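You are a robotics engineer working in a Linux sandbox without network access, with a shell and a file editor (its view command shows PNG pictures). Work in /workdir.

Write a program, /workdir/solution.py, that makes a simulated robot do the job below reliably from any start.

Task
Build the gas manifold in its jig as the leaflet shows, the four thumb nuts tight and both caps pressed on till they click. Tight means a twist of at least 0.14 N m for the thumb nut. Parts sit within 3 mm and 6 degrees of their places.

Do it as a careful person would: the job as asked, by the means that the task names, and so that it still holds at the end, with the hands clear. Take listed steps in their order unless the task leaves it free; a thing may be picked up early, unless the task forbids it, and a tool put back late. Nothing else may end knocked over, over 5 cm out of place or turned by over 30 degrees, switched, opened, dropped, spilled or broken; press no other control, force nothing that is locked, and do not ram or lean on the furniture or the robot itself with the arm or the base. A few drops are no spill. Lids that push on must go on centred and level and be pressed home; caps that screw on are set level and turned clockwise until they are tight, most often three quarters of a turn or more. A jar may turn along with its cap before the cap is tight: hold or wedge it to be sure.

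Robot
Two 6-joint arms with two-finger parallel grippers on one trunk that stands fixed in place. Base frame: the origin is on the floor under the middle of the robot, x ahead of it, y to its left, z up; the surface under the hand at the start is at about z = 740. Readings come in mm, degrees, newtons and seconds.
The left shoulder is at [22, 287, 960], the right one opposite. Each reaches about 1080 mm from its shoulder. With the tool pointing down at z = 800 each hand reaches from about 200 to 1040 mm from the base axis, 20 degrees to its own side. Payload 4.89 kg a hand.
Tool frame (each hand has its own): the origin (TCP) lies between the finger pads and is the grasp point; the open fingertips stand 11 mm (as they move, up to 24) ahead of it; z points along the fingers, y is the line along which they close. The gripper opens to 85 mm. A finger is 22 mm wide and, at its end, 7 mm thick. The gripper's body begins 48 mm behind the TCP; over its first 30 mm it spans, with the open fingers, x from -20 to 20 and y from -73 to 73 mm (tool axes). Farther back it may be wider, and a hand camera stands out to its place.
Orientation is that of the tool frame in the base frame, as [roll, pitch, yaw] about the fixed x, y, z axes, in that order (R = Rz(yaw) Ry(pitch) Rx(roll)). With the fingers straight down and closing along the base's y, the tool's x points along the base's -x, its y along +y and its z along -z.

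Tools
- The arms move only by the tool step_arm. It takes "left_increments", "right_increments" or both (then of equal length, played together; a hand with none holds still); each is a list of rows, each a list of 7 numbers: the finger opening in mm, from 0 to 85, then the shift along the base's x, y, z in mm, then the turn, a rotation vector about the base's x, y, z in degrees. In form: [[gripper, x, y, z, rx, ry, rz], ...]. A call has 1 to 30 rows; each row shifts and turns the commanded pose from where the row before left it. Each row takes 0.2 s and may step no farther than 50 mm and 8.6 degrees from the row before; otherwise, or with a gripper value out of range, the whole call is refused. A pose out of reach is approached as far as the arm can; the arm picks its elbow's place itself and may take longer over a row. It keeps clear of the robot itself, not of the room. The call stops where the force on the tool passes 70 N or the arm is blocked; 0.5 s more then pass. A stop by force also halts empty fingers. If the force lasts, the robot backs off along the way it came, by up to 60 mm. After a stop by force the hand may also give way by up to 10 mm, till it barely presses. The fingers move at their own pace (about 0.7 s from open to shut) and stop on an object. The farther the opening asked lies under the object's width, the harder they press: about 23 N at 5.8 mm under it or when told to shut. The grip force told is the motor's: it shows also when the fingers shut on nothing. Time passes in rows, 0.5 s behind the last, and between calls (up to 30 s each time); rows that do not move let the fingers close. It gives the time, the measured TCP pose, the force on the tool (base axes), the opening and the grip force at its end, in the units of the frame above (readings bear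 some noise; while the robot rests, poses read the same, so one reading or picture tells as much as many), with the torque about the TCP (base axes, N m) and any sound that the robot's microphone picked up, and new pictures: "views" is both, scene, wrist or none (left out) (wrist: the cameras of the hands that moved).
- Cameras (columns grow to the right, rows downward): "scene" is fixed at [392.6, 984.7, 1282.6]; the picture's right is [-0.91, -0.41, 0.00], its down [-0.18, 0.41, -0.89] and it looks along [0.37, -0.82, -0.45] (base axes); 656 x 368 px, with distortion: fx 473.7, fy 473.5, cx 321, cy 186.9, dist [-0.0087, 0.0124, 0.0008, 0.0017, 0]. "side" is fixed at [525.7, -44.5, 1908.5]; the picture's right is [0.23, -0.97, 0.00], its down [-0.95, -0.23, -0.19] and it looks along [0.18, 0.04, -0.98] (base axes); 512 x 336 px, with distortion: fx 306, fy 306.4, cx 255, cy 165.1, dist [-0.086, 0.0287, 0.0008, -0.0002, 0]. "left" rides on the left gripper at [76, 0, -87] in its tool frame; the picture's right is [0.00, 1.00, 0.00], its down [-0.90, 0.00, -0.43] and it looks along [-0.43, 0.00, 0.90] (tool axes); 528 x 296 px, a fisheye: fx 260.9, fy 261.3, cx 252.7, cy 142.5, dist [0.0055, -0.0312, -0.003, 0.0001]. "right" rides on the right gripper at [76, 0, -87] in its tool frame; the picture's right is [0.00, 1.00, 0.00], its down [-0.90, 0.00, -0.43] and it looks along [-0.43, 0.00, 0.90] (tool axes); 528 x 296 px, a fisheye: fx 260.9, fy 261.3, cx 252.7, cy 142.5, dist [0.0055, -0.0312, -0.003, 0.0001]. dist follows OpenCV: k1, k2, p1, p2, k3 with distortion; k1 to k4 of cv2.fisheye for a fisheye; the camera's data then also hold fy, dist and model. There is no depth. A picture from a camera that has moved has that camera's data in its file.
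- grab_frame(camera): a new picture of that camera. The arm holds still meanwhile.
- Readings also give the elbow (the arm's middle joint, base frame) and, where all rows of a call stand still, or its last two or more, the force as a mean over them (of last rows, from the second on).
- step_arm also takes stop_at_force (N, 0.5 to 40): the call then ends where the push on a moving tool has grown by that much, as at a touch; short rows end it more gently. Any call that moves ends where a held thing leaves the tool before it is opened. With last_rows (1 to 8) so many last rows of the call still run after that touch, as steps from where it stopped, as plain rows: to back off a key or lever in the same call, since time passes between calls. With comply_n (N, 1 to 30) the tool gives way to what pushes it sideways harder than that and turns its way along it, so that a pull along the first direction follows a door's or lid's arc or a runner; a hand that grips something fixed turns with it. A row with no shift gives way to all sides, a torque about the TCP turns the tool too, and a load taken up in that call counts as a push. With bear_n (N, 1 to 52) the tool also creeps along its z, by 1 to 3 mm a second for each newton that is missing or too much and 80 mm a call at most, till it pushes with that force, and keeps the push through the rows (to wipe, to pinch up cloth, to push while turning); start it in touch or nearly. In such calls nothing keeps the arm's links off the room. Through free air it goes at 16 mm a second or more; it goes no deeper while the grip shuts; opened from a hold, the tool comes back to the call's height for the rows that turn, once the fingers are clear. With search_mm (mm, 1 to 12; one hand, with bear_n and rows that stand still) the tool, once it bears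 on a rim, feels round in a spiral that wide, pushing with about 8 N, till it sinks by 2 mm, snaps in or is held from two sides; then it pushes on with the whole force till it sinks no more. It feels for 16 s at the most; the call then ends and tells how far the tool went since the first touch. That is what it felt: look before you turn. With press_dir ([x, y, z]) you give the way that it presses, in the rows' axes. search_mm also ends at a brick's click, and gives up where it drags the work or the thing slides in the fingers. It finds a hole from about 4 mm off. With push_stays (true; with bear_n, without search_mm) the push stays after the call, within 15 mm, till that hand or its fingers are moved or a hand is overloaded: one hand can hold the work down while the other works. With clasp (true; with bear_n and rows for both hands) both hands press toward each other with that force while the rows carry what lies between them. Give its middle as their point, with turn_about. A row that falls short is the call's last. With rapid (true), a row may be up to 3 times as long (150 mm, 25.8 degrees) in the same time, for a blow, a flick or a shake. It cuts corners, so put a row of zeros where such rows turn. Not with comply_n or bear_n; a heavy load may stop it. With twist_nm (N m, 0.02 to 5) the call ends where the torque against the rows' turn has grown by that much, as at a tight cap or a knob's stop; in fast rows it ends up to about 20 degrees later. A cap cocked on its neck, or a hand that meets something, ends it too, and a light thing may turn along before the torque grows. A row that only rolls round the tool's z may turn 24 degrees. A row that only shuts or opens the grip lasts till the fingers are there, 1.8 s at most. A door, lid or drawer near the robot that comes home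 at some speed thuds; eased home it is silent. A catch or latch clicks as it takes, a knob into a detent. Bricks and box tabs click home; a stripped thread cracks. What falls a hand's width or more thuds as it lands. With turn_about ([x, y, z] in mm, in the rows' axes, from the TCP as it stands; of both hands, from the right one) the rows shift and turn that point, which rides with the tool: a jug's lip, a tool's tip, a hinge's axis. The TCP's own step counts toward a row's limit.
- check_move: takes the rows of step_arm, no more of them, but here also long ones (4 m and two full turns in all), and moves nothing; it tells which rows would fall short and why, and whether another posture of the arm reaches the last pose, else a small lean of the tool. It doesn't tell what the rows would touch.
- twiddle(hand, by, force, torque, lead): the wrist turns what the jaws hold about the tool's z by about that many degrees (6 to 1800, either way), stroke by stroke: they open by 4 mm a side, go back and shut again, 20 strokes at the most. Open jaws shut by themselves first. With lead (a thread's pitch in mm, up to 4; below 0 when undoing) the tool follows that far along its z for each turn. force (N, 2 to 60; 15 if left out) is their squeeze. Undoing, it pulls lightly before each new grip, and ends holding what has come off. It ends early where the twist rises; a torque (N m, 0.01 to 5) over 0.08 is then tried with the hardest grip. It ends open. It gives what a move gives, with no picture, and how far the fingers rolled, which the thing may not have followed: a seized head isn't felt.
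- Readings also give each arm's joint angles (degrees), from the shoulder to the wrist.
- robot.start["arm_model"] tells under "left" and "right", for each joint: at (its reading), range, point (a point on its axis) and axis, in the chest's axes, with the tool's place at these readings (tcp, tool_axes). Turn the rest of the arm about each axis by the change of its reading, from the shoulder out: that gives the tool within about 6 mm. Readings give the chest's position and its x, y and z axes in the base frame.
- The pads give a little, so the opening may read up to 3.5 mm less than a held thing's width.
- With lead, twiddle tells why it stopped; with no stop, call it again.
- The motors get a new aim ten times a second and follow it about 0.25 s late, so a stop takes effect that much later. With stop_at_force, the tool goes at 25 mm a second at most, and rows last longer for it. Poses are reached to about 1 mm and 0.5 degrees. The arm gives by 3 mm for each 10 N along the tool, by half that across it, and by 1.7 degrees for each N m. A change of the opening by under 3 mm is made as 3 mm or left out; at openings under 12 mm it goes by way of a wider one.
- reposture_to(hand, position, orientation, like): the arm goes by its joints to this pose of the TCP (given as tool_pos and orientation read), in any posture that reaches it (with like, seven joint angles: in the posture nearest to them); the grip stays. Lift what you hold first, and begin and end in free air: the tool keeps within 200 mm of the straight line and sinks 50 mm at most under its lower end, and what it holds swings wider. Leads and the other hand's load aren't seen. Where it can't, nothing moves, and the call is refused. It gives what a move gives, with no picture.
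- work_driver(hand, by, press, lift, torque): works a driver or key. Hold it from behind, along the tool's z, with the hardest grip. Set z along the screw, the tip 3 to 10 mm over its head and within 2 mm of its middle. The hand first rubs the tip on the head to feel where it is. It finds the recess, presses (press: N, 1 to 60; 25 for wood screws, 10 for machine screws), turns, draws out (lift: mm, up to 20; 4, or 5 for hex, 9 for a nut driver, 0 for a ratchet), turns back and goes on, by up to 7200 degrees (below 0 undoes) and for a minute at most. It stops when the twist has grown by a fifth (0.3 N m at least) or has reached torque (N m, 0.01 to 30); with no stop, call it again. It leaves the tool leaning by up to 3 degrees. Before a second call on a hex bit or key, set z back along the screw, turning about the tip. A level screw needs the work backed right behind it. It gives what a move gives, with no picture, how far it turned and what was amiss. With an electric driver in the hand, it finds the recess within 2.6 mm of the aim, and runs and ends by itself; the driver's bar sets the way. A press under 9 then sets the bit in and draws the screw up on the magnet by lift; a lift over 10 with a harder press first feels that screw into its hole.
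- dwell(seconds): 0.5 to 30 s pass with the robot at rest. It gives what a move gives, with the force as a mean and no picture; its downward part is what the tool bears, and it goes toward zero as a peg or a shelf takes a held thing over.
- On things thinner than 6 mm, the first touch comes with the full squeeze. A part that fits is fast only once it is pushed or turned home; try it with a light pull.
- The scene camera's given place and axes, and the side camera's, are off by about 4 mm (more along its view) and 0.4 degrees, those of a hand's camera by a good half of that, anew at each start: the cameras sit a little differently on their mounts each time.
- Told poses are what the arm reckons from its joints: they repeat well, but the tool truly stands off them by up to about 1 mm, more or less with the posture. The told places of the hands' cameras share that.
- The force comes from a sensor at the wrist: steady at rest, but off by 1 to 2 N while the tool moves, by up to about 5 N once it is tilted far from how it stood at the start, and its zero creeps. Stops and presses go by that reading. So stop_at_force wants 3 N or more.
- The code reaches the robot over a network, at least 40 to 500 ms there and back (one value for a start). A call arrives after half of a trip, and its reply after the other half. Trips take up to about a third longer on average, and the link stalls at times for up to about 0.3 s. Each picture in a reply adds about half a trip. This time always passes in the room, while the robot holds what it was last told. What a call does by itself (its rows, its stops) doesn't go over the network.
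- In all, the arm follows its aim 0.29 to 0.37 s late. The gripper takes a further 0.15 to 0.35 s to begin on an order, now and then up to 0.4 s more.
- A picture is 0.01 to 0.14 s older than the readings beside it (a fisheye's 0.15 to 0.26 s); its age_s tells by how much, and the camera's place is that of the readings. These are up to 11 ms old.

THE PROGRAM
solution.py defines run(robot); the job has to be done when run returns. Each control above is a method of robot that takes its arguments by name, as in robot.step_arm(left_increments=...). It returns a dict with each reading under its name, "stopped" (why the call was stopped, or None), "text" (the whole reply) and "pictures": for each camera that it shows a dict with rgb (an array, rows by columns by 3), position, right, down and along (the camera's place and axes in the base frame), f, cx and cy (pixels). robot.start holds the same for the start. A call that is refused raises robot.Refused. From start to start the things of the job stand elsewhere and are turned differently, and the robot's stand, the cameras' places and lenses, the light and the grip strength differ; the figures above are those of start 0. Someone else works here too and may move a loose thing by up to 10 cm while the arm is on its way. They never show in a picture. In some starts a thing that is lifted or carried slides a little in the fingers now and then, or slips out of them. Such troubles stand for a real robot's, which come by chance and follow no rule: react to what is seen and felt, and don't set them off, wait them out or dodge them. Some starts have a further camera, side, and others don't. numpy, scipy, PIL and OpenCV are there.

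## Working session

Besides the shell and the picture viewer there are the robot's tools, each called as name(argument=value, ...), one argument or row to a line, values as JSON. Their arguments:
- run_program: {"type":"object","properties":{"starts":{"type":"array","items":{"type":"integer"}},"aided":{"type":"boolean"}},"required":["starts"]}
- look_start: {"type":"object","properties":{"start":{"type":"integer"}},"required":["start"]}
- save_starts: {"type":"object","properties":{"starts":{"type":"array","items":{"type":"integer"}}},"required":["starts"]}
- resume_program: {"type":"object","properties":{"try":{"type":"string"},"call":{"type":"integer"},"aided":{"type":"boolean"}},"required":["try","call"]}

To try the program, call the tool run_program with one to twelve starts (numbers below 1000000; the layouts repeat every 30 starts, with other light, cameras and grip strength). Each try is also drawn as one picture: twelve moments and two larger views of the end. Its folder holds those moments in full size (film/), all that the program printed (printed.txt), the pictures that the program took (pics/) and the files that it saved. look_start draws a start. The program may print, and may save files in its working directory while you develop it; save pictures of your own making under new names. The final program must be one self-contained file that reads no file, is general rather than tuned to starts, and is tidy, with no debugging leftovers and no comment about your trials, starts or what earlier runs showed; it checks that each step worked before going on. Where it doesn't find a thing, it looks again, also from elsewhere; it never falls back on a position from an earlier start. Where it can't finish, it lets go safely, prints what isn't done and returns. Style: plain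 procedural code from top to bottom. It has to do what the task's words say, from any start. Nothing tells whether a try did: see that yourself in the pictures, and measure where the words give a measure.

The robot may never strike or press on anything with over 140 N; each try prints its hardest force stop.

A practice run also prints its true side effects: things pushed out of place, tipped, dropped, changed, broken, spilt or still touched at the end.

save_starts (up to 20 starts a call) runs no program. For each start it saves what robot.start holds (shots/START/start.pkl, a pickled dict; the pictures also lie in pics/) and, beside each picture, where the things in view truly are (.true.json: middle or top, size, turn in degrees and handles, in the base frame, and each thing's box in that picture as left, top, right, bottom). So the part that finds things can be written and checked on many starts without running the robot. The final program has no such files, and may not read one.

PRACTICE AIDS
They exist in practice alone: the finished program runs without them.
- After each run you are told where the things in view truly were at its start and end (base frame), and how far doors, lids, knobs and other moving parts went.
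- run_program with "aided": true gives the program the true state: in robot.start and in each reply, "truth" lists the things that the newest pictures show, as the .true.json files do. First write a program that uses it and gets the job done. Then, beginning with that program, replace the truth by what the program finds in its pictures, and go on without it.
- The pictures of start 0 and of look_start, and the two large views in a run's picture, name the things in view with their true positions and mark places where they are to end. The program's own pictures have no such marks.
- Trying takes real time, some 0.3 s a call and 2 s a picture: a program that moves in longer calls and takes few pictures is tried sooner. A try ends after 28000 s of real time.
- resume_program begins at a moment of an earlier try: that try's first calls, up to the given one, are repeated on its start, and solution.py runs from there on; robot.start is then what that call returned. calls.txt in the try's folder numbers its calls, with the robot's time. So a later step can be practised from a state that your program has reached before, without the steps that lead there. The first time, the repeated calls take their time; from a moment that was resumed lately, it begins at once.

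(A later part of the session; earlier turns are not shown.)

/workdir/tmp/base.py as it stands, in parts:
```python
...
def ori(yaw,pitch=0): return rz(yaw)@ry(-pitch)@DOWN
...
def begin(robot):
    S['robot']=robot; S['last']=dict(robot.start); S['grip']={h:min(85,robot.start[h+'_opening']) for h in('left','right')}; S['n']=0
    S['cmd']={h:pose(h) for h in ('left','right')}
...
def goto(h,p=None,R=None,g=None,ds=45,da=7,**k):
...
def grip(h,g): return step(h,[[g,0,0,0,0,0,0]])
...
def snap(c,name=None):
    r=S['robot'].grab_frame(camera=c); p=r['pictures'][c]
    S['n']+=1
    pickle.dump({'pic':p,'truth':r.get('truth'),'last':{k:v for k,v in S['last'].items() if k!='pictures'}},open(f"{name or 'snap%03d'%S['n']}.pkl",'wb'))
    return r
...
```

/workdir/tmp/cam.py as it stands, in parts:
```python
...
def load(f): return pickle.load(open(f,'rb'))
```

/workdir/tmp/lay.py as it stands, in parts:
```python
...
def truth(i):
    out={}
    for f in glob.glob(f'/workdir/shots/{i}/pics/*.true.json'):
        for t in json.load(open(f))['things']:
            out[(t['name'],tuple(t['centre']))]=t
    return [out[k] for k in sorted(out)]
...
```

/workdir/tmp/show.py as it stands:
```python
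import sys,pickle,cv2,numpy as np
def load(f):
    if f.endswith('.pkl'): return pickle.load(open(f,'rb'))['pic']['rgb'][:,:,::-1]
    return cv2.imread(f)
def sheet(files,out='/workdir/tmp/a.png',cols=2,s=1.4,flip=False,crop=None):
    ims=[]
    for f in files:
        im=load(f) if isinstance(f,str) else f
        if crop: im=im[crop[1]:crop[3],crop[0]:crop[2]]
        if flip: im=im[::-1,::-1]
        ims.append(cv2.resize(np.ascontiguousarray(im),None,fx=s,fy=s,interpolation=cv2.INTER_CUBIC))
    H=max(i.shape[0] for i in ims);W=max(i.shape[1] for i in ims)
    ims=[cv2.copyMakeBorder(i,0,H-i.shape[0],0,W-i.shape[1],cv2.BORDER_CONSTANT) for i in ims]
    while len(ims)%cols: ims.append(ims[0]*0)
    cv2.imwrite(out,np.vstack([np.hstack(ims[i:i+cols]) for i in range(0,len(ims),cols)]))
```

View /workdir/tmp/a.png

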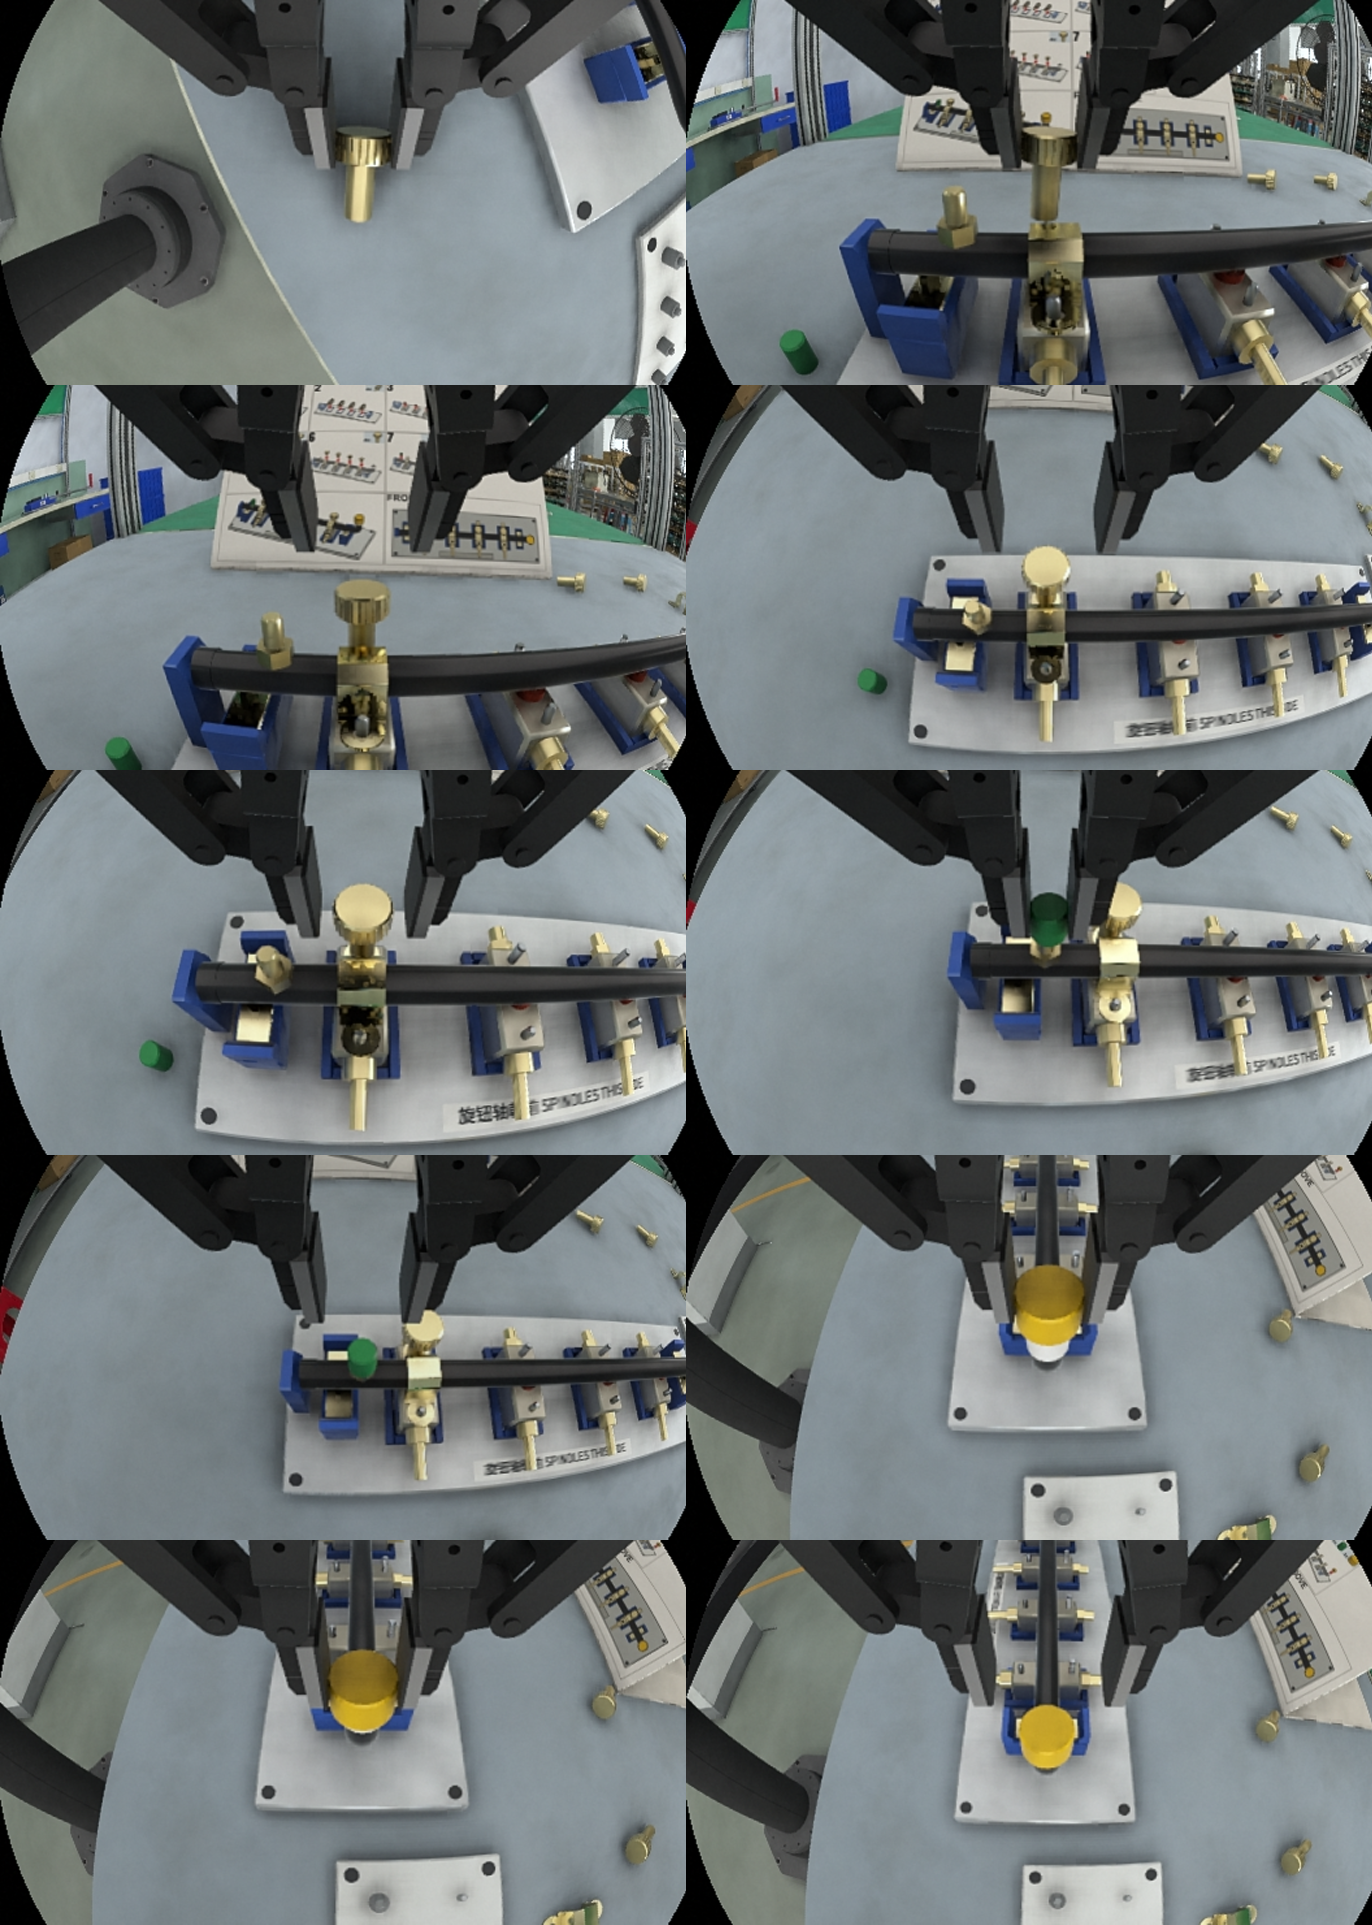

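```bash
cd /workdir; python - <<'EOF'
import pickle,numpy as np,json,glob
for i in range(0,40,3):
    s=pickle.load(open(f'shots/{i}/start.pkl','rb'))
    print(i,s['chest position'],s['chest axes'][0],s['left_tool_pos'],s['right_tool_pos'],s['left_orientation'],[round(s['pictures'][c]['f'],1) for c in('left','right')], np.round(s['pictures']['left']['dist'],3))
m=s['arm_model']['left']; print(m if not isinstance(m,dict) else json.dumps(m)[:1500])
import sys; sys.path.insert(0,'tmp'); from lay import truth
for i in range(30): print(i,[(t['centre'],t['size'],t['yaw'],t['tilt']) for t in truth(i) if 'leaf' in t['name']],end=' ')
d=pickle.load(open('runs/012_start0/y_done.pkl','rb')); print([t for f in glob.glob('runs/012_start0/*.pkl') for t in pickle.load(open(f,'rb'))['truth'] if 'leaf' in t['name']][:1]); print(d['pic'].keys())
EOF
cat tmp/base.py > solution.py; cat >> solution.py <<'EOF'
def run(robot):
    begin(robot)
    st=robot.start['pictures']; pts=[]
    for c in('left','right'):
        p=st[c]; im=p['rgb'].astype(float)+5; v,u=np.nonzero((im[...,2]>1.9*im[...,0])&(im[...,2]>1.4*im[...,1])&(im[...,2]>50))
        m=np.c_[(u-p['cx'])/p['f'],(v-p['cy'])/p['f']]; t=np.linalg.norm(m,axis=1)+1e-9
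        d=np.c_[m*(np.sin(t)/t)[:,None],np.cos(t)]@np.array([p['right'],p['down'],p['along']]); q=p['position']+d*((765-p['position'][2])/d[:,2])[:,None]
        pts+=list(q[(d[:,2]<-.2)&(q[:,0]>600)&(q[:,0]<1000)&(abs(q[:,1])<500)])
    pts=np.array(pts); lo,hi=np.percentile(pts,[2,98],axis=0); J=(lo+hi)/2-[0,10,0]; print(J)
    for h,ys,dy in(('right',(-430,-250,-70),-150),('left',(560,350,140),110)):
        m=1 if h=='left' else -1
        for i,(x,y) in enumerate([(690,y) for y in ys[::-1]]+[(850,y) for y in ys]):
            goto(h,[x,y,980],ori(0),85); snap(h,f'{h}_s{i}')
        c=np.array([J[0]-30,J[1]+dy,880])
        for i,(yaw,pit,d) in enumerate([(-110,0,0),(0,0,0),(110,0,0),(0,30,0),(90*m,-30,0)]):
            goto(h,c,ori(yaw,pit),85); snap(h,f'{h}_c{i}')
        goto(h,[520,520*m,1000],ori(0))
    if abs(J[1]-100)<25 and robot.start['left_tool_pos'][0]==542.0:
        goto('left',[620,230,960],ori(-90,55)); 
        for yaw in(0,90):
            goto('right',[620,0,900],ori(yaw),85)
            for g in(85,40,15):
                grip('right',g); snap('left',f'mirror{yaw}_{g}')
        goto('right',[620,0,830],ori(0),85); snap('left','mirror0_low')
        goto('right',[620,0,830],ori(-90),85); snap('left','mirror-90_low')
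        goto('right',[620,0,830],ori(90),85); snap('left','mirror90_low')
EOF
```

```text
0 [0.0, 0.1, 959.9] [1.0, -0.0002, 0.0] [542.0, 142.3, 1102.5] [635.0, -352.0, 1011.7] [180.0, 0.0, -179.9] [260.9, 260.9] [ 0.006 -0.031 -0.003  0.   ]
3 [-0.1, -0.1, 960.0] [1.0, -0.0002, 0.0] [515.0, 220.8, 1076.0] [567.4, -281.3, 1051.1] [-180.0, 0.0, -180.0] [260.9, 260.9] [ 0.006 -0.031 -0.003  0.   ]
6 [-0.0, -0.0, 960.0] [1.0, -0.0002, 0.0] [614.0, 293.6, 1032.0] [680.4, -341.4, 1075.7] [-180.0, 0.0, 180.0] [260.9, 260.9] [ 0.006 -0.031 -0.003  0.   ]
9 [0.1, 0.0, 960.1] [1.0, -0.0002, 0.0] [525.1, 196.1, 1095.4] [519.7, -210.0, 1012.8] [-180.0, 0.0, 180.0] [260.9, 260.9] [ 0.006 -0.031 -0.003  0.   ]
12 [-0.1, -0.0, 960.1] [1.0, -0.0002, 0.0] [599.3, 256.2, 1091.4] [695.4, -354.6, 1061.1] [-180.0, 0.0, 180.0] [260.9, 260.9] [ 0.006 -0.031 -0.003  0.   ]
15 [0.0, 0.1, 960.0] [1.0, -0.0002, 0.0] [588.6, 213.3, 1077.7] [606.0, -361.8, 1099.7] [180.0, 0.0, 180.0] [260.9, 260.9] [ 0.006 -0.031 -0.003  0.   ]
18 [0.1, 0.1, 960.1] [1.0, -0.0002, 0.0] [589.8, 216.6, 1009.7] [542.4, -263.3, 1088.6] [-180.0, 0.0, 180.0] [260.9, 260.9] [ 0.006 -0.031 -0.003  0.   ]
21 [0.2, 0.1, 960.1] [1.0, -0.0002, 0.0] [534.5, 168.7, 1055.8] [606.8, -291.4, 1067.8] [180.0, 0.0, -180.0] [260.9, 260.9] [ 0.006 -0.031 -0.003  0.   ]
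24 [0.1, 0.1, 960.0] [1.0, -0.0002, 0.0] [531.4, 294.6, 1059.5] [652.1, -251.9, 1086.2] [179.9, -0.1, -180.0] [260.9, 260.9] [ 0.006 -0.031 -0.003  0.   ]
27 [0.1, -0.1, 960.0] [1.0, -0.0002, 0.0] [513.7, 225.0, 1057.7] [511.8, -228.4, 1071.0] [-180.0, 0.0, -180.0] [260.9, 260.9] [ 0.006 -0.031 -0.003  0.   ]
30 [-0.1, -0.0, 960.1] [1.0, -0.0002, 0.0] [541.0, 147.5, 1095.7] [618.1, -328.1, 1021.2] [-180.0, 0.0, 180.0] [260.9, 260.9] [ 0.006 -0.031 -0.003  0.   ]
33 [0.0, -0.1, 960.1] [1.0, -0.0002, 0.0] [606.4, 198.1, 1014.0] [705.4, -326.2, 1016.3] [-180.0, 0.0, -180.0] [260.9, 260.9] [ 0.006 -0.031 -0.003  0.   ]
36 [0.1, -0.1, 960.0] [1.0, -0.0002, 0.0] [512.9, 226.7, 1096.5] [608.8, -240.8, 1009.1] [-180.0, 0.0, 180.0] [260.9, 260.9] [ 0.006 -0.031 -0.003  0.   ]
39 [0.1, -0.2, 960.1] [1.0, -0.0002, 0.0] [533.0, 309.5, 1009.3] [666.4, -282.9, 1058.9] [-180.0, 0.0, -180.0] [260.9, 260.9] [ 0.006 -0.031 -0.003  0.   ]
{"at": [-2.87, -0.21, 0.0, 110.16, 109.95, 90.0, -2.88], "range": [[-170.0, 170.0], [-95.0, 112.0], [0.0, 0.0], [2.0, 164.0], [-66.0, 273.0], [-170.0, 170.0], [-175.0, 175.0]], "point": [[60.0, 420.0, 0.0], [66.9, 282.2, 0.0], [66.9, 282.2, 0.0], [58.8, 412.9, 425.0], [426.8, 431.4, 291.2], [433.2, 304.5, 291.2], [533.0, 309.5, 191.2]], "axis": [[0.0, 0.0, -1.0], [-0.05, 0.9987, 0.0], [0.0, 0.0, 0.0], [-0.05, 0.9987, 0.0], [0.05, -0.9987, 0.0], [0.9987, 0.05, -0.0001], [0.0001, 0.0001, 1.0]], "slides": [false, false, false, false, false, false, false], "tcp": [533.0, 309.5, 49.2], "tool_axes": [[-1.0, 0.0002, 0.0001], [0.0002, 1.0, -0.0001], [-0.0001, -0.0001, -1.0]]}
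0 [] 1 [] 2 [] 3 [] 4 [] 5 [] 6 [] 7 [] 8 [] 9 [] 10 [] 11 [] 12 [] 13 [] 14 [] 15 [] 16 [] 17 [] 18 [] 19 [] 20 [] 21 [] 22 [] 23 [] 24 [] 25 [] 26 [] 27 [] 28 [] 29 [] []
dict_keys(['position', 'right', 'down', 'along', 'f', 'cx', 'cy', 'fy', 'dist', 'model', 'age_s', 'rgb'])
```

run_program(
  starts=[0,1,6,9,10,11,13,18,20,24,26,28],
  aided=true,
)

```text
start 0: the program ran to its end; ended at 120 s after 67 calls; force stops 0; side effects: none; picture: runs/013_start0/film.png
truly, at the start (base frame, mm): manifold pipe middle [915.0, 134.0, 773.0], turned -91.0 degrees; stud valve middle [890.0, 501.0, 760.0], turned 97.0 degrees; pipe saddle middle [930.0, -370.0, 752.0], turned 107.0 degrees; stud valve middle [707.0, 381.0, 760.0], turned 149.0 degrees; pipe saddle middle [690.0, 65.0, 752.0], turned 52.0 degrees; stud valve middle [834.0, 422.0, 760.0], turned -132.0 degrees; spigot seal middle [814.0, -245.0, 764.0], turned -90.0 degrees; pipe saddle middle [948.0, -194.0, 752.0], turned 95.0 degrees; stud valve middle [889.0, 575.0, 760.0], turned 101.0 degrees; spigot seal middle [814.0, -285.0, 764.0], turned -90.0 degrees; pipe saddle middle [683.0, -322.0, 752.0], turned 62.0 degrees; thumb nut middle [1024.0, -151.0, 749.0], turned -48.0 degrees; thumb nut middle [1019.0, -24.0, 749.0], turned -29.0 degrees; thumb nut middle [661.0, -45.0, 749.0], turned 167.0 degrees; thumb nut middle [967.0, -264.0, 749.0], turned 38.0 degrees; inlet dust cap middle [686.0, 171.0, 749.0], turned 4.0 degrees
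truly, at the end (base frame, mm): manifold pipe middle [915.0, 134.0, 773.0], turned -91.0 degrees; stud valve middle [890.0, 501.0, 760.0], turned 97.0 degrees; spigot seal middle [814.0, -165.0, 764.0], turned -90.0 degrees; pipe saddle middle [930.0, -370.0, 752.0], turned 107.0 degrees; stud valve middle [707.0, 381.0, 760.0], turned 149.0 degrees; pipe saddle middle [690.0, 65.0, 752.0], turned 52.0 degrees; stud valve middle [834.0, 422.0, 760.0], turned -132.0 degrees; pipe saddle middle [948.0, -194.0, 752.0], turned 95.0 degrees; stud valve middle [889.0, 575.0, 760.0], turned 101.0 degrees; pipe saddle middle [683.0, -322.0, 752.0], turned 62.0 degrees; thumb nut middle [1024.0, -151.0, 749.0], turned -48.0 degrees; thumb nut middle [1019.0, -24.0, 749.0], turned -29.0 degrees; thumb nut middle [661.0, -45.0, 749.0], turned 167.0 degrees; thumb nut middle [967.0, -264.0, 749.0], turned 38.0 degrees; inlet dust cap middle [686.0, 171.0, 749.0], turned 4.0 degrees; test point cap middle [777.0, 341.0, 748.0], turned -119.0 degrees
[802.55415146 106.14329229 765.        ]

start 1: the program ran to its end; ended at 95 s after 46 calls; force stops 0; side effects: none; picture: runs/013_start1/film.png
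truly, at the start (base frame, mm): manifold pipe middle [971.0, 183.0, 773.0], turned 103.0 degrees; stud valve middle [704.0, 246.0, 760.0], turned -64.0 degrees; pipe saddle middle [1043.0, -227.0, 752.0], turned -67.0 degrees; stud valve middle [797.0, 326.0, 760.0], turned 164.0 degrees; pipe saddle middle [705.0, -140.0, 752.0], turned 144.0 degrees; stud valve middle [761.0, 39.0, 760.0], turned -174.0 degrees; pipe saddle middle [712.0, -216.0, 752.0], turned -106.0 degrees; stud valve middle [810.0, 433.0, 760.0], turned 100.0 degrees; pipe saddle middle [833.0, -411.0, 752.0], turned 136.0 degrees; thumb nut middle [1028.0, -87.0, 749.0], turned -76.0 degrees; thumb nut middle [988.0, -310.0, 749.0], turned 73.0 degrees; thumb nut middle [809.0, -252.0, 749.0], turned -156.0 degrees; thumb nut middle [734.0, -312.0, 749.0], turned 136.0 degrees; inlet dust cap middle [922.0, 510.0, 749.0], turned 108.0 degrees; test point cap middle [868.0, 515.0, 748.0], turned 156.0 degrees
truly, at the end (base frame, mm): manifold pipe middle [971.0, 183.0, 773.0], turned 103.0 degrees; stud valve middle [704.0, 246.0, 760.0], turned -64.0 degrees; spigot seal middle [864.0, -215.0, 764.0], turned -90.0 degrees; pipe saddle middle [1043.0, -227.0, 752.0], turned -67.0 degrees; stud valve middle [797.0, 326.0, 760.0], turned 164.0 degrees; spigot seal middle [864.0, -255.0, 764.0], turned -90.0 degrees; pipe saddle middle [705.0, -140.0, 752.0], turned 144.0 degrees; stud valve middle [761.0, 39.0, 760.0], turned -174.0 degrees; spigot seal middle [864.0, -295.0, 764.0], turned -90.0 degrees; pipe saddle middle [712.0, -216.0, 752.0], turned -106.0 degrees; stud valve middle [810.0, 433.0, 760.0], turned 100.0 degrees; spigot seal middle [864.0, -335.0, 764.0], turned -90.0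 degrees; pipe saddle middle [833.0, -411.0, 752.0], turned 136.0 degrees; thumb nut middle [1028.0, -87.0, 749.0], turned -76.0 degrees; thumb nut middle [988.0, -310.0, 749.0], turned 73.0 degrees; thumb nut middle [809.0, -252.0, 749.0], turned -156.0 degrees
[850.71034007  60.16775532 765.        ]

start 6: the program ran to its end; ended at 80 s after 46 calls; force stops 0; side effects: none; picture: runs/013_start6/film.png
truly, at the start (base frame, mm): manifold pipe middle [979.0, 354.0, 773.0], turned 177.0 degrees; stud valve middle [705.0, 433.0, 760.0], turned -173.0 degrees; spigot seal middle [814.0, -215.0, 764.0], turned -90.0 degrees; pipe saddle middle [694.0, -36.0, 752.0], turned -159.0 degrees; stud valve middle [672.0, 148.0, 760.0], turned 143.0 degrees; spigot seal middle [814.0, -255.0, 764.0], turned -90.0 degrees; pipe saddle middle [809.0, -434.0, 752.0], turned -92.0 degrees; stud valve middle [887.0, 500.0, 760.0], turned -15.0 degrees; spigot seal middle [814.0, -295.0, 764.0], turned -90.0 degrees; pipe saddle middle [673.0, -211.0, 752.0], turned 153.0 degrees; stud valve middle [948.0, 176.0, 760.0], turned 83.0 degrees; spigot seal middle [814.0, -335.0, 764.0], turned -90.0 degrees; pipe saddle middle [725.0, -279.0, 752.0], turned -51.0 degrees; thumb nut middle [926.0, 8.0, 749.0], turned 30.0 degrees; thumb nut middle [913.0, -416.0, 749.0], turned -86.0 degrees; thumb nut middle [685.0, -118.0, 749.0], turned 54.0 degrees
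truly, at the end (base frame, mm): manifold pipe middle [979.0, 354.0, 773.0], turned 177.0 degrees; stud valve middle [705.0, 433.0, 760.0], turned -173.0 degrees; spigot seal middle [814.0, -215.0, 764.0], turned -90.0 degrees; pipe saddle middle [694.0, -36.0, 752.0], turned -159.0 degrees; stud valve middle [672.0, 148.0, 760.0], turned 143.0 degrees; spigot seal middle [814.0, -255.0, 764.0], turned -90.0 degrees; pipe saddle middle [809.0, -434.0, 752.0], turned -92.0 degrees; stud valve middle [887.0, 500.0, 760.0], turned -15.0 degrees; spigot seal middle [814.0, -295.0, 764.0], turned -90.0 degrees; pipe saddle middle [673.0, -211.0, 752.0], turned 153.0 degrees; stud valve middle [948.0, 176.0, 760.0], turned 83.0 degrees; spigot seal middle [814.0, -335.0, 764.0], turned -90.0 degrees; pipe saddle middle [725.0, -279.0, 752.0], turned -51.0 degrees; thumb nut middle [926.0, 8.0, 749.0], turned 30.0 degrees; thumb nut middle [913.0, -416.0, 749.0], turned -86.0 degrees; thumb nut middle [685.0, -118.0, 749.0], turned 54.0 degrees
[802.93053529  56.91582528 765.        ]

start 9: the program ran to its end; ended at 78 s after 46 calls; force stops 0; side effects: none; picture: runs/013_start9/film.png
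truly, at the start (base frame, mm): manifold pipe middle [912.0, 170.0, 773.0], turned -89.0 degrees; stud valve middle [720.0, 528.0, 760.0], turned -167.0 degrees; spigot seal middle [814.0, -115.0, 764.0], turned -90.0 degrees; pipe saddle middle [681.0, 7.0, 752.0], turned 116.0 degrees; stud valve middle [793.0, 441.0, 760.0], turned -6.0 degrees; spigot seal middle [814.0, -155.0, 764.0], turned -90.0 degrees; pipe saddle middle [964.0, -178.0, 752.0], turned -120.0 degrees; stud valve middle [960.0, 550.0, 760.0], turned -132.0 degrees; spigot seal middle [814.0, -195.0, 764.0], turned -90.0 degrees; pipe saddle middle [978.0, -102.0, 752.0], turned -87.0 degrees; stud valve middle [682.0, 316.0, 760.0], turned -174.0 degrees; spigot seal middle [814.0, -235.0, 764.0], turned -90.0 degrees; pipe saddle middle [705.0, -113.0, 752.0], turned 75.0 degrees; thumb nut middle [1003.0, 45.0, 749.0], turned 34.0 degrees; thumb nut middle [982.0, -17.0, 749.0], turned -35.0 degrees; thumb nut middle [851.0, -158.0, 757.0], turned 101.0 degrees
truly, at the end (base frame, mm): manifold pipe middle [912.0, 170.0, 773.0], turned -89.0 degrees; stud valve middle [720.0, 528.0, 760.0], turned -167.0 degrees; spigot seal middle [814.0, -115.0, 764.0], turned -90.0 degrees; pipe saddle middle [681.0, 7.0, 752.0], turned 116.0 degrees; stud valve middle [793.0, 441.0, 760.0], turned -6.0 degrees; spigot seal middle [814.0, -155.0, 764.0], turned -90.0 degrees; pipe saddle middle [964.0, -178.0, 752.0], turned -120.0 degrees; stud valve middle [960.0, 550.0, 760.0], turned -132.0 degrees; spigot seal middle [814.0, -195.0, 764.0], turned -90.0 degrees; pipe saddle middle [978.0, -102.0, 752.0], turned -87.0 degrees; stud valve middle [682.0, 316.0, 760.0], turned -174.0 degrees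; spigot seal middle [814.0, -235.0, 764.0], turned -90.0 degrees; pipe saddle middle [705.0, -113.0, 752.0], turned 75.0 degrees; thumb nut middle [1003.0, 45.0, 749.0], turned 34.0 degrees; thumb nut middle [982.0, -17.0, 749.0], turned -35.0 degrees; thumb nut middle [851.0, -158.0, 757.0], turned 101.0 degrees
[799.73521894 194.6438001  765.        ]

start 10: the program ran to its end; ended at 80 s after 46 calls; force stops 0; side effects: none; picture: runs/013_start10/film.png
truly, at the start (base frame, mm): manifold pipe middle [1002.0, 125.0, 773.0], turned -86.0 degrees; stud valve middle [753.0, 356.0, 760.0], turned 47.0 degrees; spigot seal middle [864.0, -165.0, 764.0], turned -90.0 degrees; pipe saddle middle [714.0, -42.0, 752.0], turned 46.0 degrees; stud valve middle [755.0, 491.0, 760.0], turned -145.0 degrees; spigot seal middle [864.0, -205.0, 764.0], turned -90.0 degrees; pipe saddle middle [758.0, -220.0, 752.0], turned 108.0 degrees; stud valve middle [739.0, 94.0, 760.0], turned 166.0 degrees; spigot seal middle [864.0, -245.0, 764.0], turned -90.0 degrees; pipe saddle middle [858.0, -397.0, 752.0], turned 81.0 degrees; stud valve middle [953.0, 542.0, 760.0], turned -62.0 degrees; spigot seal middle [864.0, -285.0, 764.0], turned -90.0 degrees; pipe saddle middle [698.0, -343.0, 752.0], turned -168.0 degrees; thumb nut middle [755.0, -124.0, 749.0], turned 126.0 degrees; thumb nut middle [1024.0, -210.0, 749.0], turned -6.0 degrees; thumb nut middle [1059.0, -132.0, 749.0], turned 179.0 degrees
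truly, at the end (base frame, mm): manifold pipe middle [1002.0, 125.0, 773.0], turned -86.0 degrees; stud valve middle [753.0, 356.0, 760.0], turned 47.0 degrees; spigot seal middle [864.0, -165.0, 764.0], turned -90.0 degrees; pipe saddle middle [714.0, -42.0, 752.0], turned 46.0 degrees; stud valve middle [755.0, 491.0, 760.0], turned -145.0 degrees; spigot seal middle [864.0, -205.0, 764.0], turned -90.0 degrees; pipe saddle middle [758.0, -220.0, 752.0], turned 108.0 degrees; stud valve middle [739.0, 94.0, 760.0], turned 166.0 degrees; spigot seal middle [864.0, -245.0, 764.0], turned -90.0 degrees; pipe saddle middle [858.0, -397.0, 752.0], turned 81.0 degrees; stud valve middle [953.0, 542.0, 760.0], turned -62.0 degrees; spigot seal middle [864.0, -285.0, 764.0], turned -90.0 degrees; pipe saddle middle [698.0, -343.0, 752.0], turned -168.0 degrees; thumb nut middle [755.0, -124.0, 749.0], turned 126.0 degrees; thumb nut middle [1024.0, -210.0, 749.0], turned -6.0 degrees; thumb nut middle [1059.0, -132.0, 749.0], turned 179.0 degrees
[854.25422335 111.17855708 765.        ]

start 11: the program ran to its end; ended at 85 s after 46 calls; force stops 0; side effects: none; picture: runs/013_start11/film.png
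truly, at the start (base frame, mm): manifold pipe middle [936.0, 68.0, 773.0], turned -91.0 degrees; stud valve middle [706.0, 289.0, 760.0], turned -95.0 degrees; spigot seal middle [814.0, -265.0, 764.0], turned -90.0 degrees; pipe saddle middle [709.0, -315.0, 752.0], turned -44.0 degrees; stud valve middle [699.0, 380.0, 760.0], turned 158.0 degrees; spigot seal middle [814.0, -305.0, 764.0], turned -90.0 degrees; pipe saddle middle [700.0, -454.0, 752.0], turned -36.0 degrees; stud valve middle [841.0, 260.0, 760.0], turned -84.0 degrees; spigot seal middle [814.0, -345.0, 764.0], turned -90.0 degrees; pipe saddle middle [967.0, -330.0, 752.0], turned -123.0 degrees; stud valve middle [660.0, 170.0, 760.0], turned -18.0 degrees; spigot seal middle [814.0, -385.0, 764.0], turned -90.0 degrees; pipe saddle middle [664.0, -147.0, 752.0], turned 177.0 degrees; thumb nut middle [893.0, -227.0, 757.0], turned -59.0 degrees; thumb nut middle [683.0, -22.0, 749.0], turned -157.0 degrees; thumb nut middle [811.0, -228.0, 757.0], turned -54.0 degrees
truly, at the end (base frame, mm): manifold pipe middle [936.0, 68.0, 773.0], turned -91.0 degrees; stud valve middle [706.0, 289.0, 760.0], turned -95.0 degrees; spigot seal middle [814.0, -265.0, 764.0], turned -90.0 degrees; pipe saddle middle [709.0, -315.0, 752.0], turned -44.0 degrees; stud valve middle [699.0, 380.0, 760.0], turned 158.0 degrees; spigot seal middle [814.0, -305.0, 764.0], turned -90.0 degrees; pipe saddle middle [700.0, -454.0, 752.0], turned -36.0 degrees; stud valve middle [841.0, 260.0, 760.0], turned -84.0 degrees; spigot seal middle [814.0, -345.0, 764.0], turned -90.0 degrees; pipe saddle middle [967.0, -330.0, 752.0], turned -123.0 degrees; stud valve middle [660.0, 170.0, 760.0], turned -18.0 degrees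; spigot seal middle [814.0, -385.0, 764.0], turned -90.0 degrees; pipe saddle middle [664.0, -147.0, 752.0], turned 177.0 degrees; thumb nut middle [893.0, -227.0, 757.0], turned -59.0 degrees; thumb nut middle [683.0, -22.0, 749.0], turned -157.0 degrees; thumb nut middle [811.0, -228.0, 757.0], turned -54.0 degrees
[805.04233268   7.27325705 765.        ]

start 13: the program ran to its end; ended at 74 s after 46 calls; force stops 0; side effects: none; picture: runs/013_start13/film.png
truly, at the start (base frame, mm): manifold pipe middle [948.0, 94.0, 773.0], turned -91.0 degrees; stud valve middle [721.0, 452.0, 760.0], turned -150.0 degrees; spigot seal middle [814.0, -165.0, 764.0], turned -90.0 degrees; pipe saddle middle [672.0, 76.0, 752.0], turned 32.0 degrees; stud valve middle [847.0, 377.0, 760.0], turned 48.0 degrees; spigot seal middle [814.0, -205.0, 764.0], turned -90.0 degrees; pipe saddle middle [694.0, -132.0, 752.0], turned -108.0 degrees; stud valve middle [769.0, 568.0, 760.0], turned 125.0 degrees; spigot seal middle [814.0, -245.0, 764.0], turned -90.0 degrees; pipe saddle middle [653.0, -27.0, 752.0], turned 141.0 degrees; stud valve middle [677.0, 200.0, 760.0], turned 20.0 degrees; spigot seal middle [814.0, -285.0, 764.0], turned -90.0 degrees; pipe saddle middle [661.0, -216.0, 752.0], turned 149.0 degrees; thumb nut middle [942.0, -145.0, 749.0], turned -72.0 degrees; thumb nut middle [909.0, -204.0, 757.0], turned 2.0 degrees; thumb nut middle [750.0, -360.0, 749.0], turned -105.0 degrees
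truly, at the end (base frame, mm): manifold pipe middle [948.0, 94.0, 773.0], turned -91.0 degrees; stud valve middle [721.0, 452.0, 760.0], turned -150.0 degrees; spigot seal middle [814.0, -165.0, 764.0], turned -90.0 degrees; pipe saddle middle [672.0, 76.0, 752.0], turned 32.0 degrees; stud valve middle [847.0, 377.0, 760.0], turned 48.0 degrees; spigot seal middle [814.0, -205.0, 764.0], turned -90.0 degrees; pipe saddle middle [694.0, -132.0, 752.0], turned -108.0 degrees; stud valve middle [769.0, 568.0, 760.0], turned 125.0 degrees; spigot seal middle [814.0, -245.0, 764.0], turned -90.0 degrees; pipe saddle middle [653.0, -27.0, 752.0], turned 141.0 degrees; stud valve middle [677.0, 200.0, 760.0], turned 20.0 degrees; spigot seal middle [814.0, -285.0, 764.0], turned -90.0 degrees; pipe saddle middle [661.0, -216.0, 752.0], turned 149.0 degrees; thumb nut middle [942.0, -145.0, 749.0], turned -72.0 degrees; thumb nut middle [909.0, -204.0, 757.0], turned 2.0 degrees; thumb nut middle [750.0, -360.0, 749.0], turned -105.0 degrees
[803.45041253 113.1060791  765.        ]

start 18: the program ran to its end; ended at 92 s after 46 calls; force stops 0; side effects: none; picture: runs/013_start18/film.png
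truly, at the start (base frame, mm): manifold pipe middle [939.0, 15.0, 773.0], turned -91.0 degrees; stud valve middle [908.0, 254.0, 760.0], turned -81.0 degrees; spigot seal middle [814.0, -265.0, 764.0], turned -90.0 degrees; pipe saddle middle [706.0, -264.0, 752.0], turned -68.0 degrees; stud valve middle [730.0, 325.0, 760.0], turned -41.0 degrees; spigot seal middle [814.0, -305.0, 764.0], turned -90.0 degrees; pipe saddle middle [1002.0, -402.0, 752.0], turned -73.0 degrees; stud valve middle [912.0, 441.0, 760.0], turned 88.0 degrees; spigot seal middle [814.0, -345.0, 764.0], turned -90.0 degrees; pipe saddle middle [883.0, -484.0, 752.0], turned -116.0 degrees; stud valve middle [676.0, 66.0, 760.0], turned 56.0 degrees; spigot seal middle [814.0, -385.0, 764.0], turned -90.0 degrees; pipe saddle middle [657.0, -325.0, 752.0], turned 132.0 degrees; thumb nut middle [693.0, -96.0, 749.0], turned -155.0 degrees; thumb nut middle [720.0, -197.0, 751.0], turned 108.0 degrees; thumb nut middle [689.0, -465.0, 749.0], turned -156.0 degrees
truly, at the end (base frame, mm): manifold pipe middle [939.0, 15.0, 773.0], turned -91.0 degrees; stud valve middle [908.0, 254.0, 760.0], turned -81.0 degrees; spigot seal middle [814.0, -265.0, 764.0], turned -90.0 degrees; pipe saddle middle [706.0, -264.0, 752.0], turned -68.0 degrees; stud valve middle [730.0, 325.0, 760.0], turned -41.0 degrees; spigot seal middle [814.0, -305.0, 764.0], turned -90.0 degrees; pipe saddle middle [1002.0, -402.0, 752.0], turned -73.0 degrees; stud valve middle [912.0, 441.0, 760.0], turned 88.0 degrees; spigot seal middle [814.0, -345.0, 764.0], turned -90.0 degrees; pipe saddle middle [883.0, -484.0, 752.0], turned -116.0 degrees; stud valve middle [676.0, 66.0, 760.0], turned 56.0 degrees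; spigot seal middle [814.0, -385.0, 764.0], turned -90.0 degrees; pipe saddle middle [657.0, -325.0, 752.0], turned 132.0 degrees; thumb nut middle [693.0, -96.0, 749.0], turned -155.0 degrees; thumb nut middle [720.0, -197.0, 751.0], turned 108.0 degrees; thumb nut middle [689.0, -465.0, 749.0], turned -156.0 degrees
[808.71709476  11.93587079 765.        ]

start 20: the program ran to its end; ended at 78 s after 46 calls; force stops 0; side effects: none; picture: runs/013_start20/film.png
truly, at the start (base frame, mm): manifold pipe middle [953.0, 146.0, 773.0], turned -95.0 degrees; stud valve middle [672.0, 211.0, 760.0], turned -20.0 degrees; pipe saddle middle [796.0, -356.0, 752.0], turned -33.0 degrees; stud valve middle [765.0, 442.0, 760.0], turned -129.0 degrees; pipe saddle middle [693.0, 66.0, 752.0], turned 104.0 degrees; stud valve middle [1009.0, 544.0, 760.0], turned 81.0 degrees; pipe saddle middle [691.0, -4.0, 752.0], turned -170.0 degrees; stud valve middle [929.0, 395.0, 760.0], turned 100.0 degrees; pipe saddle middle [683.0, -97.0, 752.0], turned -157.0 degrees; thumb nut middle [919.0, -192.0, 749.0], turned 68.0 degrees; thumb nut middle [977.0, -141.0, 749.0], turned -70.0 degrees; thumb nut middle [703.0, -157.0, 749.0], turned -120.0 degrees; thumb nut middle [893.0, -26.0, 757.0], turned -6.0 degrees; inlet dust cap middle [779.0, 622.0, 749.0], turned 13.0 degrees; test point cap middle [854.0, 415.0, 748.0], turned -1.0 degrees
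truly, at the end (base frame, mm): manifold pipe middle [953.0, 146.0, 773.0], turned -95.0 degrees; stud valve middle [672.0, 211.0, 760.0], turned -20.0 degrees; spigot seal middle [814.0, -115.0, 764.0], turned -90.0 degrees; pipe saddle middle [796.0, -356.0, 752.0], turned -33.0 degrees; stud valve middle [765.0, 442.0, 760.0], turned -129.0 degrees; spigot seal middle [814.0, -155.0, 764.0], turned -90.0 degrees; pipe saddle middle [693.0, 66.0, 752.0], turned 104.0 degrees; stud valve middle [1009.0, 544.0, 760.0], turned 81.0 degrees; spigot seal middle [814.0, -195.0, 764.0], turned -90.0 degrees; pipe saddle middle [691.0, -4.0, 752.0], turned -170.0 degrees; stud valve middle [929.0, 395.0, 760.0], turned 100.0 degrees; spigot seal middle [814.0, -235.0, 764.0], turned -90.0 degrees; pipe saddle middle [683.0, -97.0, 752.0], turned -157.0 degrees; thumb nut middle [919.0, -192.0, 749.0], turned 68.0 degrees; thumb nut middle [977.0, -141.0, 749.0], turned -70.0 degrees; thumb nut middle [703.0, -157.0, 749.0], turned -120.0 degrees
[804.31780283 161.45132856 765.        ]

start 24: the program ran to its end; ended at 78 s after 46 calls; force stops 0; side effects: none; picture: runs/013_start24/film.png
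truly, at the start (base frame, mm): manifold pipe middle [941.0, 156.0, 773.0], turned -87.0 degrees; stud valve middle [724.0, 373.0, 760.0], turned 90.0 degrees; pipe saddle middle [753.0, -364.0, 752.0], turned -29.0 degrees; stud valve middle [837.0, 622.0, 760.0], turned 16.0 degrees; pipe saddle middle [702.0, 65.0, 752.0], turned 17.0 degrees; stud valve middle [783.0, 452.0, 760.0], turned 32.0 degrees; pipe saddle middle [956.0, -367.0, 752.0], turned 135.0 degrees; stud valve middle [886.0, 501.0, 760.0], turned 18.0 degrees; pipe saddle middle [672.0, -20.0, 752.0], turned 137.0 degrees; thumb nut middle [782.0, -110.0, 753.0], turned -125.0 degrees; thumb nut middle [707.0, -174.0, 749.0], turned -121.0 degrees; thumb nut middle [937.0, -131.0, 749.0], turned 38.0 degrees; thumb nut middle [1062.0, -89.0, 749.0], turned -70.0 degrees; inlet dust cap middle [663.0, 539.0, 749.0], turned 55.0 degrees; test point cap middle [658.0, 233.0, 748.0], turned -87.0 degrees
truly, at the end (base frame, mm): manifold pipe middle [941.0, 156.0, 773.0], turned -87.0 degrees; stud valve middle [724.0, 373.0, 760.0], turned 90.0 degrees; spigot seal middle [814.0, -115.0, 764.0], turned -90.0 degrees; pipe saddle middle [753.0, -364.0, 752.0], turned -29.0 degrees; stud valve middle [837.0, 622.0, 760.0], turned 16.0 degrees; spigot seal middle [814.0, -155.0, 764.0], turned -90.0 degrees; pipe saddle middle [702.0, 65.0, 752.0], turned 17.0 degrees; stud valve middle [783.0, 452.0, 760.0], turned 32.0 degrees; spigot seal middle [814.0, -195.0, 764.0], turned -90.0 degrees; pipe saddle middle [956.0, -367.0, 752.0], turned 135.0 degrees; stud valve middle [886.0, 501.0, 760.0], turned 18.0 degrees; spigot seal middle [814.0, -235.0, 764.0], turned -90.0 degrees; pipe saddle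 middle [672.0, -20.0, 752.0], turned 137.0 degrees; thumb nut middle [782.0, -110.0, 753.0], turned -125.0 degrees; thumb nut middle [707.0, -174.0, 749.0], turned -121.0 degrees; thumb nut middle [937.0, -131.0, 749.0], turned 38.0 degrees
[808.77052604 163.11618393 765.        ]

start 26: the program ran to its end; ended at 83 s after 46 calls; force stops 0; side effects: none; picture: runs/013_start26/film.png
truly, at the start (base frame, mm): manifold pipe middle [995.0, -35.0, 773.0], turned 87.0 degrees; stud valve middle [727.0, 415.0, 760.0], turned -7.0 degrees; pipe saddle middle [726.0, -54.0, 752.0], turned 119.0 degrees; stud valve middle [757.0, 137.0, 760.0], turned -41.0 degrees; pipe saddle middle [703.0, -238.0, 752.0], turned 21.0 degrees; stud valve middle [969.0, 491.0, 760.0], turned 64.0 degrees; pipe saddle middle [985.0, -284.0, 752.0], turned -154.0 degrees; stud valve middle [710.0, 239.0, 760.0], turned -82.0 degrees; pipe saddle middle [910.0, -438.0, 752.0], turned -176.0 degrees; thumb nut middle [744.0, 19.0, 749.0], turned -110.0 degrees; thumb nut middle [916.0, -317.0, 757.0], turned 33.0 degrees; thumb nut middle [762.0, -425.0, 749.0], turned -89.0 degrees; thumb nut middle [766.0, -276.0, 749.0], turned -170.0 degrees; inlet dust cap middle [913.0, 326.0, 749.0], turned 105.0 degrees; test point cap middle [1003.0, 232.0, 748.0], turned 96.0 degrees
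truly, at the end (base frame, mm): manifold pipe middle [995.0, -35.0, 773.0], turned 87.0 degrees; stud valve middle [727.0, 415.0, 760.0], turned -7.0 degrees; spigot seal middle [864.0, -215.0, 764.0], turned -90.0 degrees; pipe saddle middle [726.0, -54.0, 752.0], turned 119.0 degrees; stud valve middle [757.0, 137.0, 760.0], turned -41.0 degrees; spigot seal middle [864.0, -255.0, 764.0], turned -90.0 degrees; pipe saddle middle [703.0, -238.0, 752.0], turned 21.0 degrees; stud valve middle [969.0, 491.0, 760.0], turned 64.0 degrees; spigot seal middle [864.0, -295.0, 764.0], turned -90.0 degrees; pipe saddle middle [985.0, -284.0, 752.0], turned -154.0 degrees; stud valve middle [710.0, 239.0, 760.0], turned -82.0 degrees; spigot seal middle [864.0, -335.0, 764.0], turned -90.0 degrees; pipe saddle middle [910.0, -438.0, 752.0], turned -176.0 degrees; thumb nut middle [744.0, 19.0, 749.0], turned -110.0 degrees; thumb nut middle [916.0, -317.0, 757.0], turned 33.0 degrees; thumb nut middle [762.0, -425.0, 749.0], turned -89.0 degrees
[854.79254608  63.11058652 765.        ]

start 28: the program ran to its end; ended at 79 s after 46 calls; force stops 0; side effects: none; picture: runs/013_start28/film.png
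truly, at the start (base frame, mm): manifold pipe middle [941.0, 212.0, 773.0], turned -89.0 degrees; stud valve middle [679.0, 336.0, 760.0], turned 177.0 degrees; spigot seal middle [814.0, -65.0, 764.0], turned -90.0 degrees; pipe saddle middle [874.0, -266.0, 752.0], turned -161.0 degrees; stud valve middle [698.0, 474.0, 760.0], turned 136.0 degrees; spigot seal middle [814.0, -105.0, 764.0], turned -90.0 degrees; pipe saddle middle [722.0, -144.0, 752.0], turned -41.0 degrees; stud valve middle [1070.0, 459.0, 760.0], turned 97.0 degrees; spigot seal middle [814.0, -145.0, 764.0], turned -90.0 degrees; pipe saddle middle [762.0, -310.0, 752.0], turned 155.0 degrees; stud valve middle [777.0, 637.0, 760.0], turned 129.0 degrees; spigot seal middle [814.0, -185.0, 764.0], turned -90.0 degrees; pipe saddle middle [1039.0, -122.0, 752.0], turned 134.0 degrees; thumb nut middle [955.0, -18.0, 749.0], turned -8.0 degrees; thumb nut middle [652.0, -227.0, 749.0], turned -122.0 degrees; thumb nut middle [742.0, -50.0, 749.0], turned 109.0 degrees
truly, at the end (base frame, mm): manifold pipe middle [941.0, 212.0, 773.0], turned -89.0 degrees; stud valve middle [679.0, 336.0, 760.0], turned 177.0 degrees; spigot seal middle [814.0, -65.0, 764.0], turned -90.0 degrees; pipe saddle middle [874.0, -266.0, 752.0], turned -161.0 degrees; stud valve middle [698.0, 474.0, 760.0], turned 136.0 degrees; spigot seal middle [814.0, -105.0, 764.0], turned -90.0 degrees; pipe saddle middle [722.0, -144.0, 752.0], turned -41.0 degrees; stud valve middle [1070.0, 459.0, 760.0], turned 97.0 degrees; spigot seal middle [814.0, -145.0, 764.0], turned -90.0 degrees; pipe saddle middle [762.0, -310.0, 752.0], turned 155.0 degrees; stud valve middle [777.0, 637.0, 760.0], turned 129.0 degrees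; spigot seal middle [814.0, -185.0, 764.0], turned -90.0 degrees; pipe saddle middle [1039.0, -122.0, 752.0], turned 134.0 degrees; thumb nut middle [955.0, -18.0, 749.0], turned -8.0 degrees; thumb nut middle [652.0, -227.0, 749.0], turned -122.0 degrees; thumb nut middle [742.0, -50.0, 749.0], turned 109.0 degrees
[806.9642481  210.85507878 765.        ]
```

```bash
cd /workdir; ls -la --time-style=full-iso runs/*/left_s0.pkl runs/*/printed.txt | cut -c30-
```

```text
88 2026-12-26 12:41:58.027540592 +0000 runs/004_start0/printed.txt
66 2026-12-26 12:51:27.840504149 +0000 runs/005_start0/printed.txt
52 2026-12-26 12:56:46.434335609 +0000 runs/006_start0/printed.txt
09 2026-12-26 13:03:06.519076944 +0000 runs/007_start0/printed.txt
84 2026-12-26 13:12:43.334001013 +0000 runs/008_start0/printed.txt
10 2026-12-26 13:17:41.597457685 +0000 runs/009_start0/printed.txt
19 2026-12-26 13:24:15.573549723 +0000 runs/010_start0/printed.txt
63 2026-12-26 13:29:02.014994109 +0000 runs/011_start0/printed.txt
08 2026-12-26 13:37:47.265118352 +0000 runs/012_start0/printed.txt
71 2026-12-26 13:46:14.726009425 +0000 runs/013_start0/left_s0.pkl
41 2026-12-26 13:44:46.091403517 +0000 runs/013_start0/printed.txt
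83 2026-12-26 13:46:23.063105688 +0000 runs/013_start1/left_s0.pkl
41 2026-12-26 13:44:46.411403529 +0000 runs/013_start1/printed.txt
96 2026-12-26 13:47:39.792912895 +0000 runs/013_start10/left_s0.pkl
41 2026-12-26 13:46:08.131406516 +0000 runs/013_start10/printed.txt
02 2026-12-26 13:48:55.194406300 +0000 runs/013_start11/left_s0.pkl
41 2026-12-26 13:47:22.283409226 +0000 runs/013_start11/printed.txt
93 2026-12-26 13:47:30.046444986 +0000 runs/013_start13/left_s0.pkl
41 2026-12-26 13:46:07.439406491 +0000 runs/013_start13/printed.txt
87 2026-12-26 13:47:42.991992454 +0000 runs/013_start18/left_s0.pkl
41 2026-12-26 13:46:07.743406502 +0000 runs/013_start18/printed.txt
72 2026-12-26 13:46:15.356887597 +0000 runs/013_start20/left_s0.pkl
41 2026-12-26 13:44:46.315403526 +0000 runs/013_start20/printed.txt
93 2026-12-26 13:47:39.595734376 +0000 runs/013_start24/left_s0.pkl
41 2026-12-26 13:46:06.371406452 +0000 runs/013_start24/printed.txt
73 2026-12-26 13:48:55.538064260 +0000 runs/013_start26/left_s0.pkl
41 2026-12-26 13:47:23.663409276 +0000 runs/013_start26/printed.txt
01 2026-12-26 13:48:51.141096482 +0000 runs/013_start28/left_s0.pkl
41 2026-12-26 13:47:23.779409281 +0000 runs/013_start28/printed.txt
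86 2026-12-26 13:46:09.126491299 +0000 runs/013_start6/left_s0.pkl
41 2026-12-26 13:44:44.043403442 +0000 runs/013_start6/printed.txt
95 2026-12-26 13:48:53.121647014 +0000 runs/013_start9/left_s0.pkl
41 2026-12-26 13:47:22.883409248 +0000 runs/013_start9/printed.txt
```

```bash
cd /workdir/tmp; ls ../runs/013_start0 | tr '\n' ' '; python -c "
from show import sheet
r='/workdir/runs/013_start0/'
sheet([r+n+'.pkl' for n in ['mirror0_85','mirror90_85','mirror90_40','mirror90_15','mirror0_low','mirror-90_low']],'a.png',2,1.4,True)
sheet(['/workdir/runs/013_start%d/%s.pkl'%(i,n) for i,n in zip([1,6,9,10,11,13,18,20,24,26,28,0],['left_s4','left_s4','right_s4','right_s3','right_s4','left_s1','right_s1','left_s3','right_s0','right_s5','left_s5','left_s5'])],'b.png',3,1,True)"
```

```text
calls.txt film film.png left_c0.pkl left_c1.pkl left_c2.pkl left_c3.pkl left_c4.pkl left_s0.pkl left_s1.pkl left_s2.pkl left_s3.pkl left_s4.pkl left_s5.pkl mirror-90_low.pkl mirror0_15.pkl mirror0_40.pkl mirror0_85.pkl mirror0_low.pkl mirror90_15.pkl mirror90_40.pkl mirror90_85.pkl mirror90_low.pkl pics printed.txt right_c0.pkl right_c1.pkl right_c2.pkl right_c3.pkl right_c4.pkl right_s0.pkl right_s1.pkl right_s2.pkl right_s3.pkl right_s4.pkl right_s5.pkl solution.py 
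```

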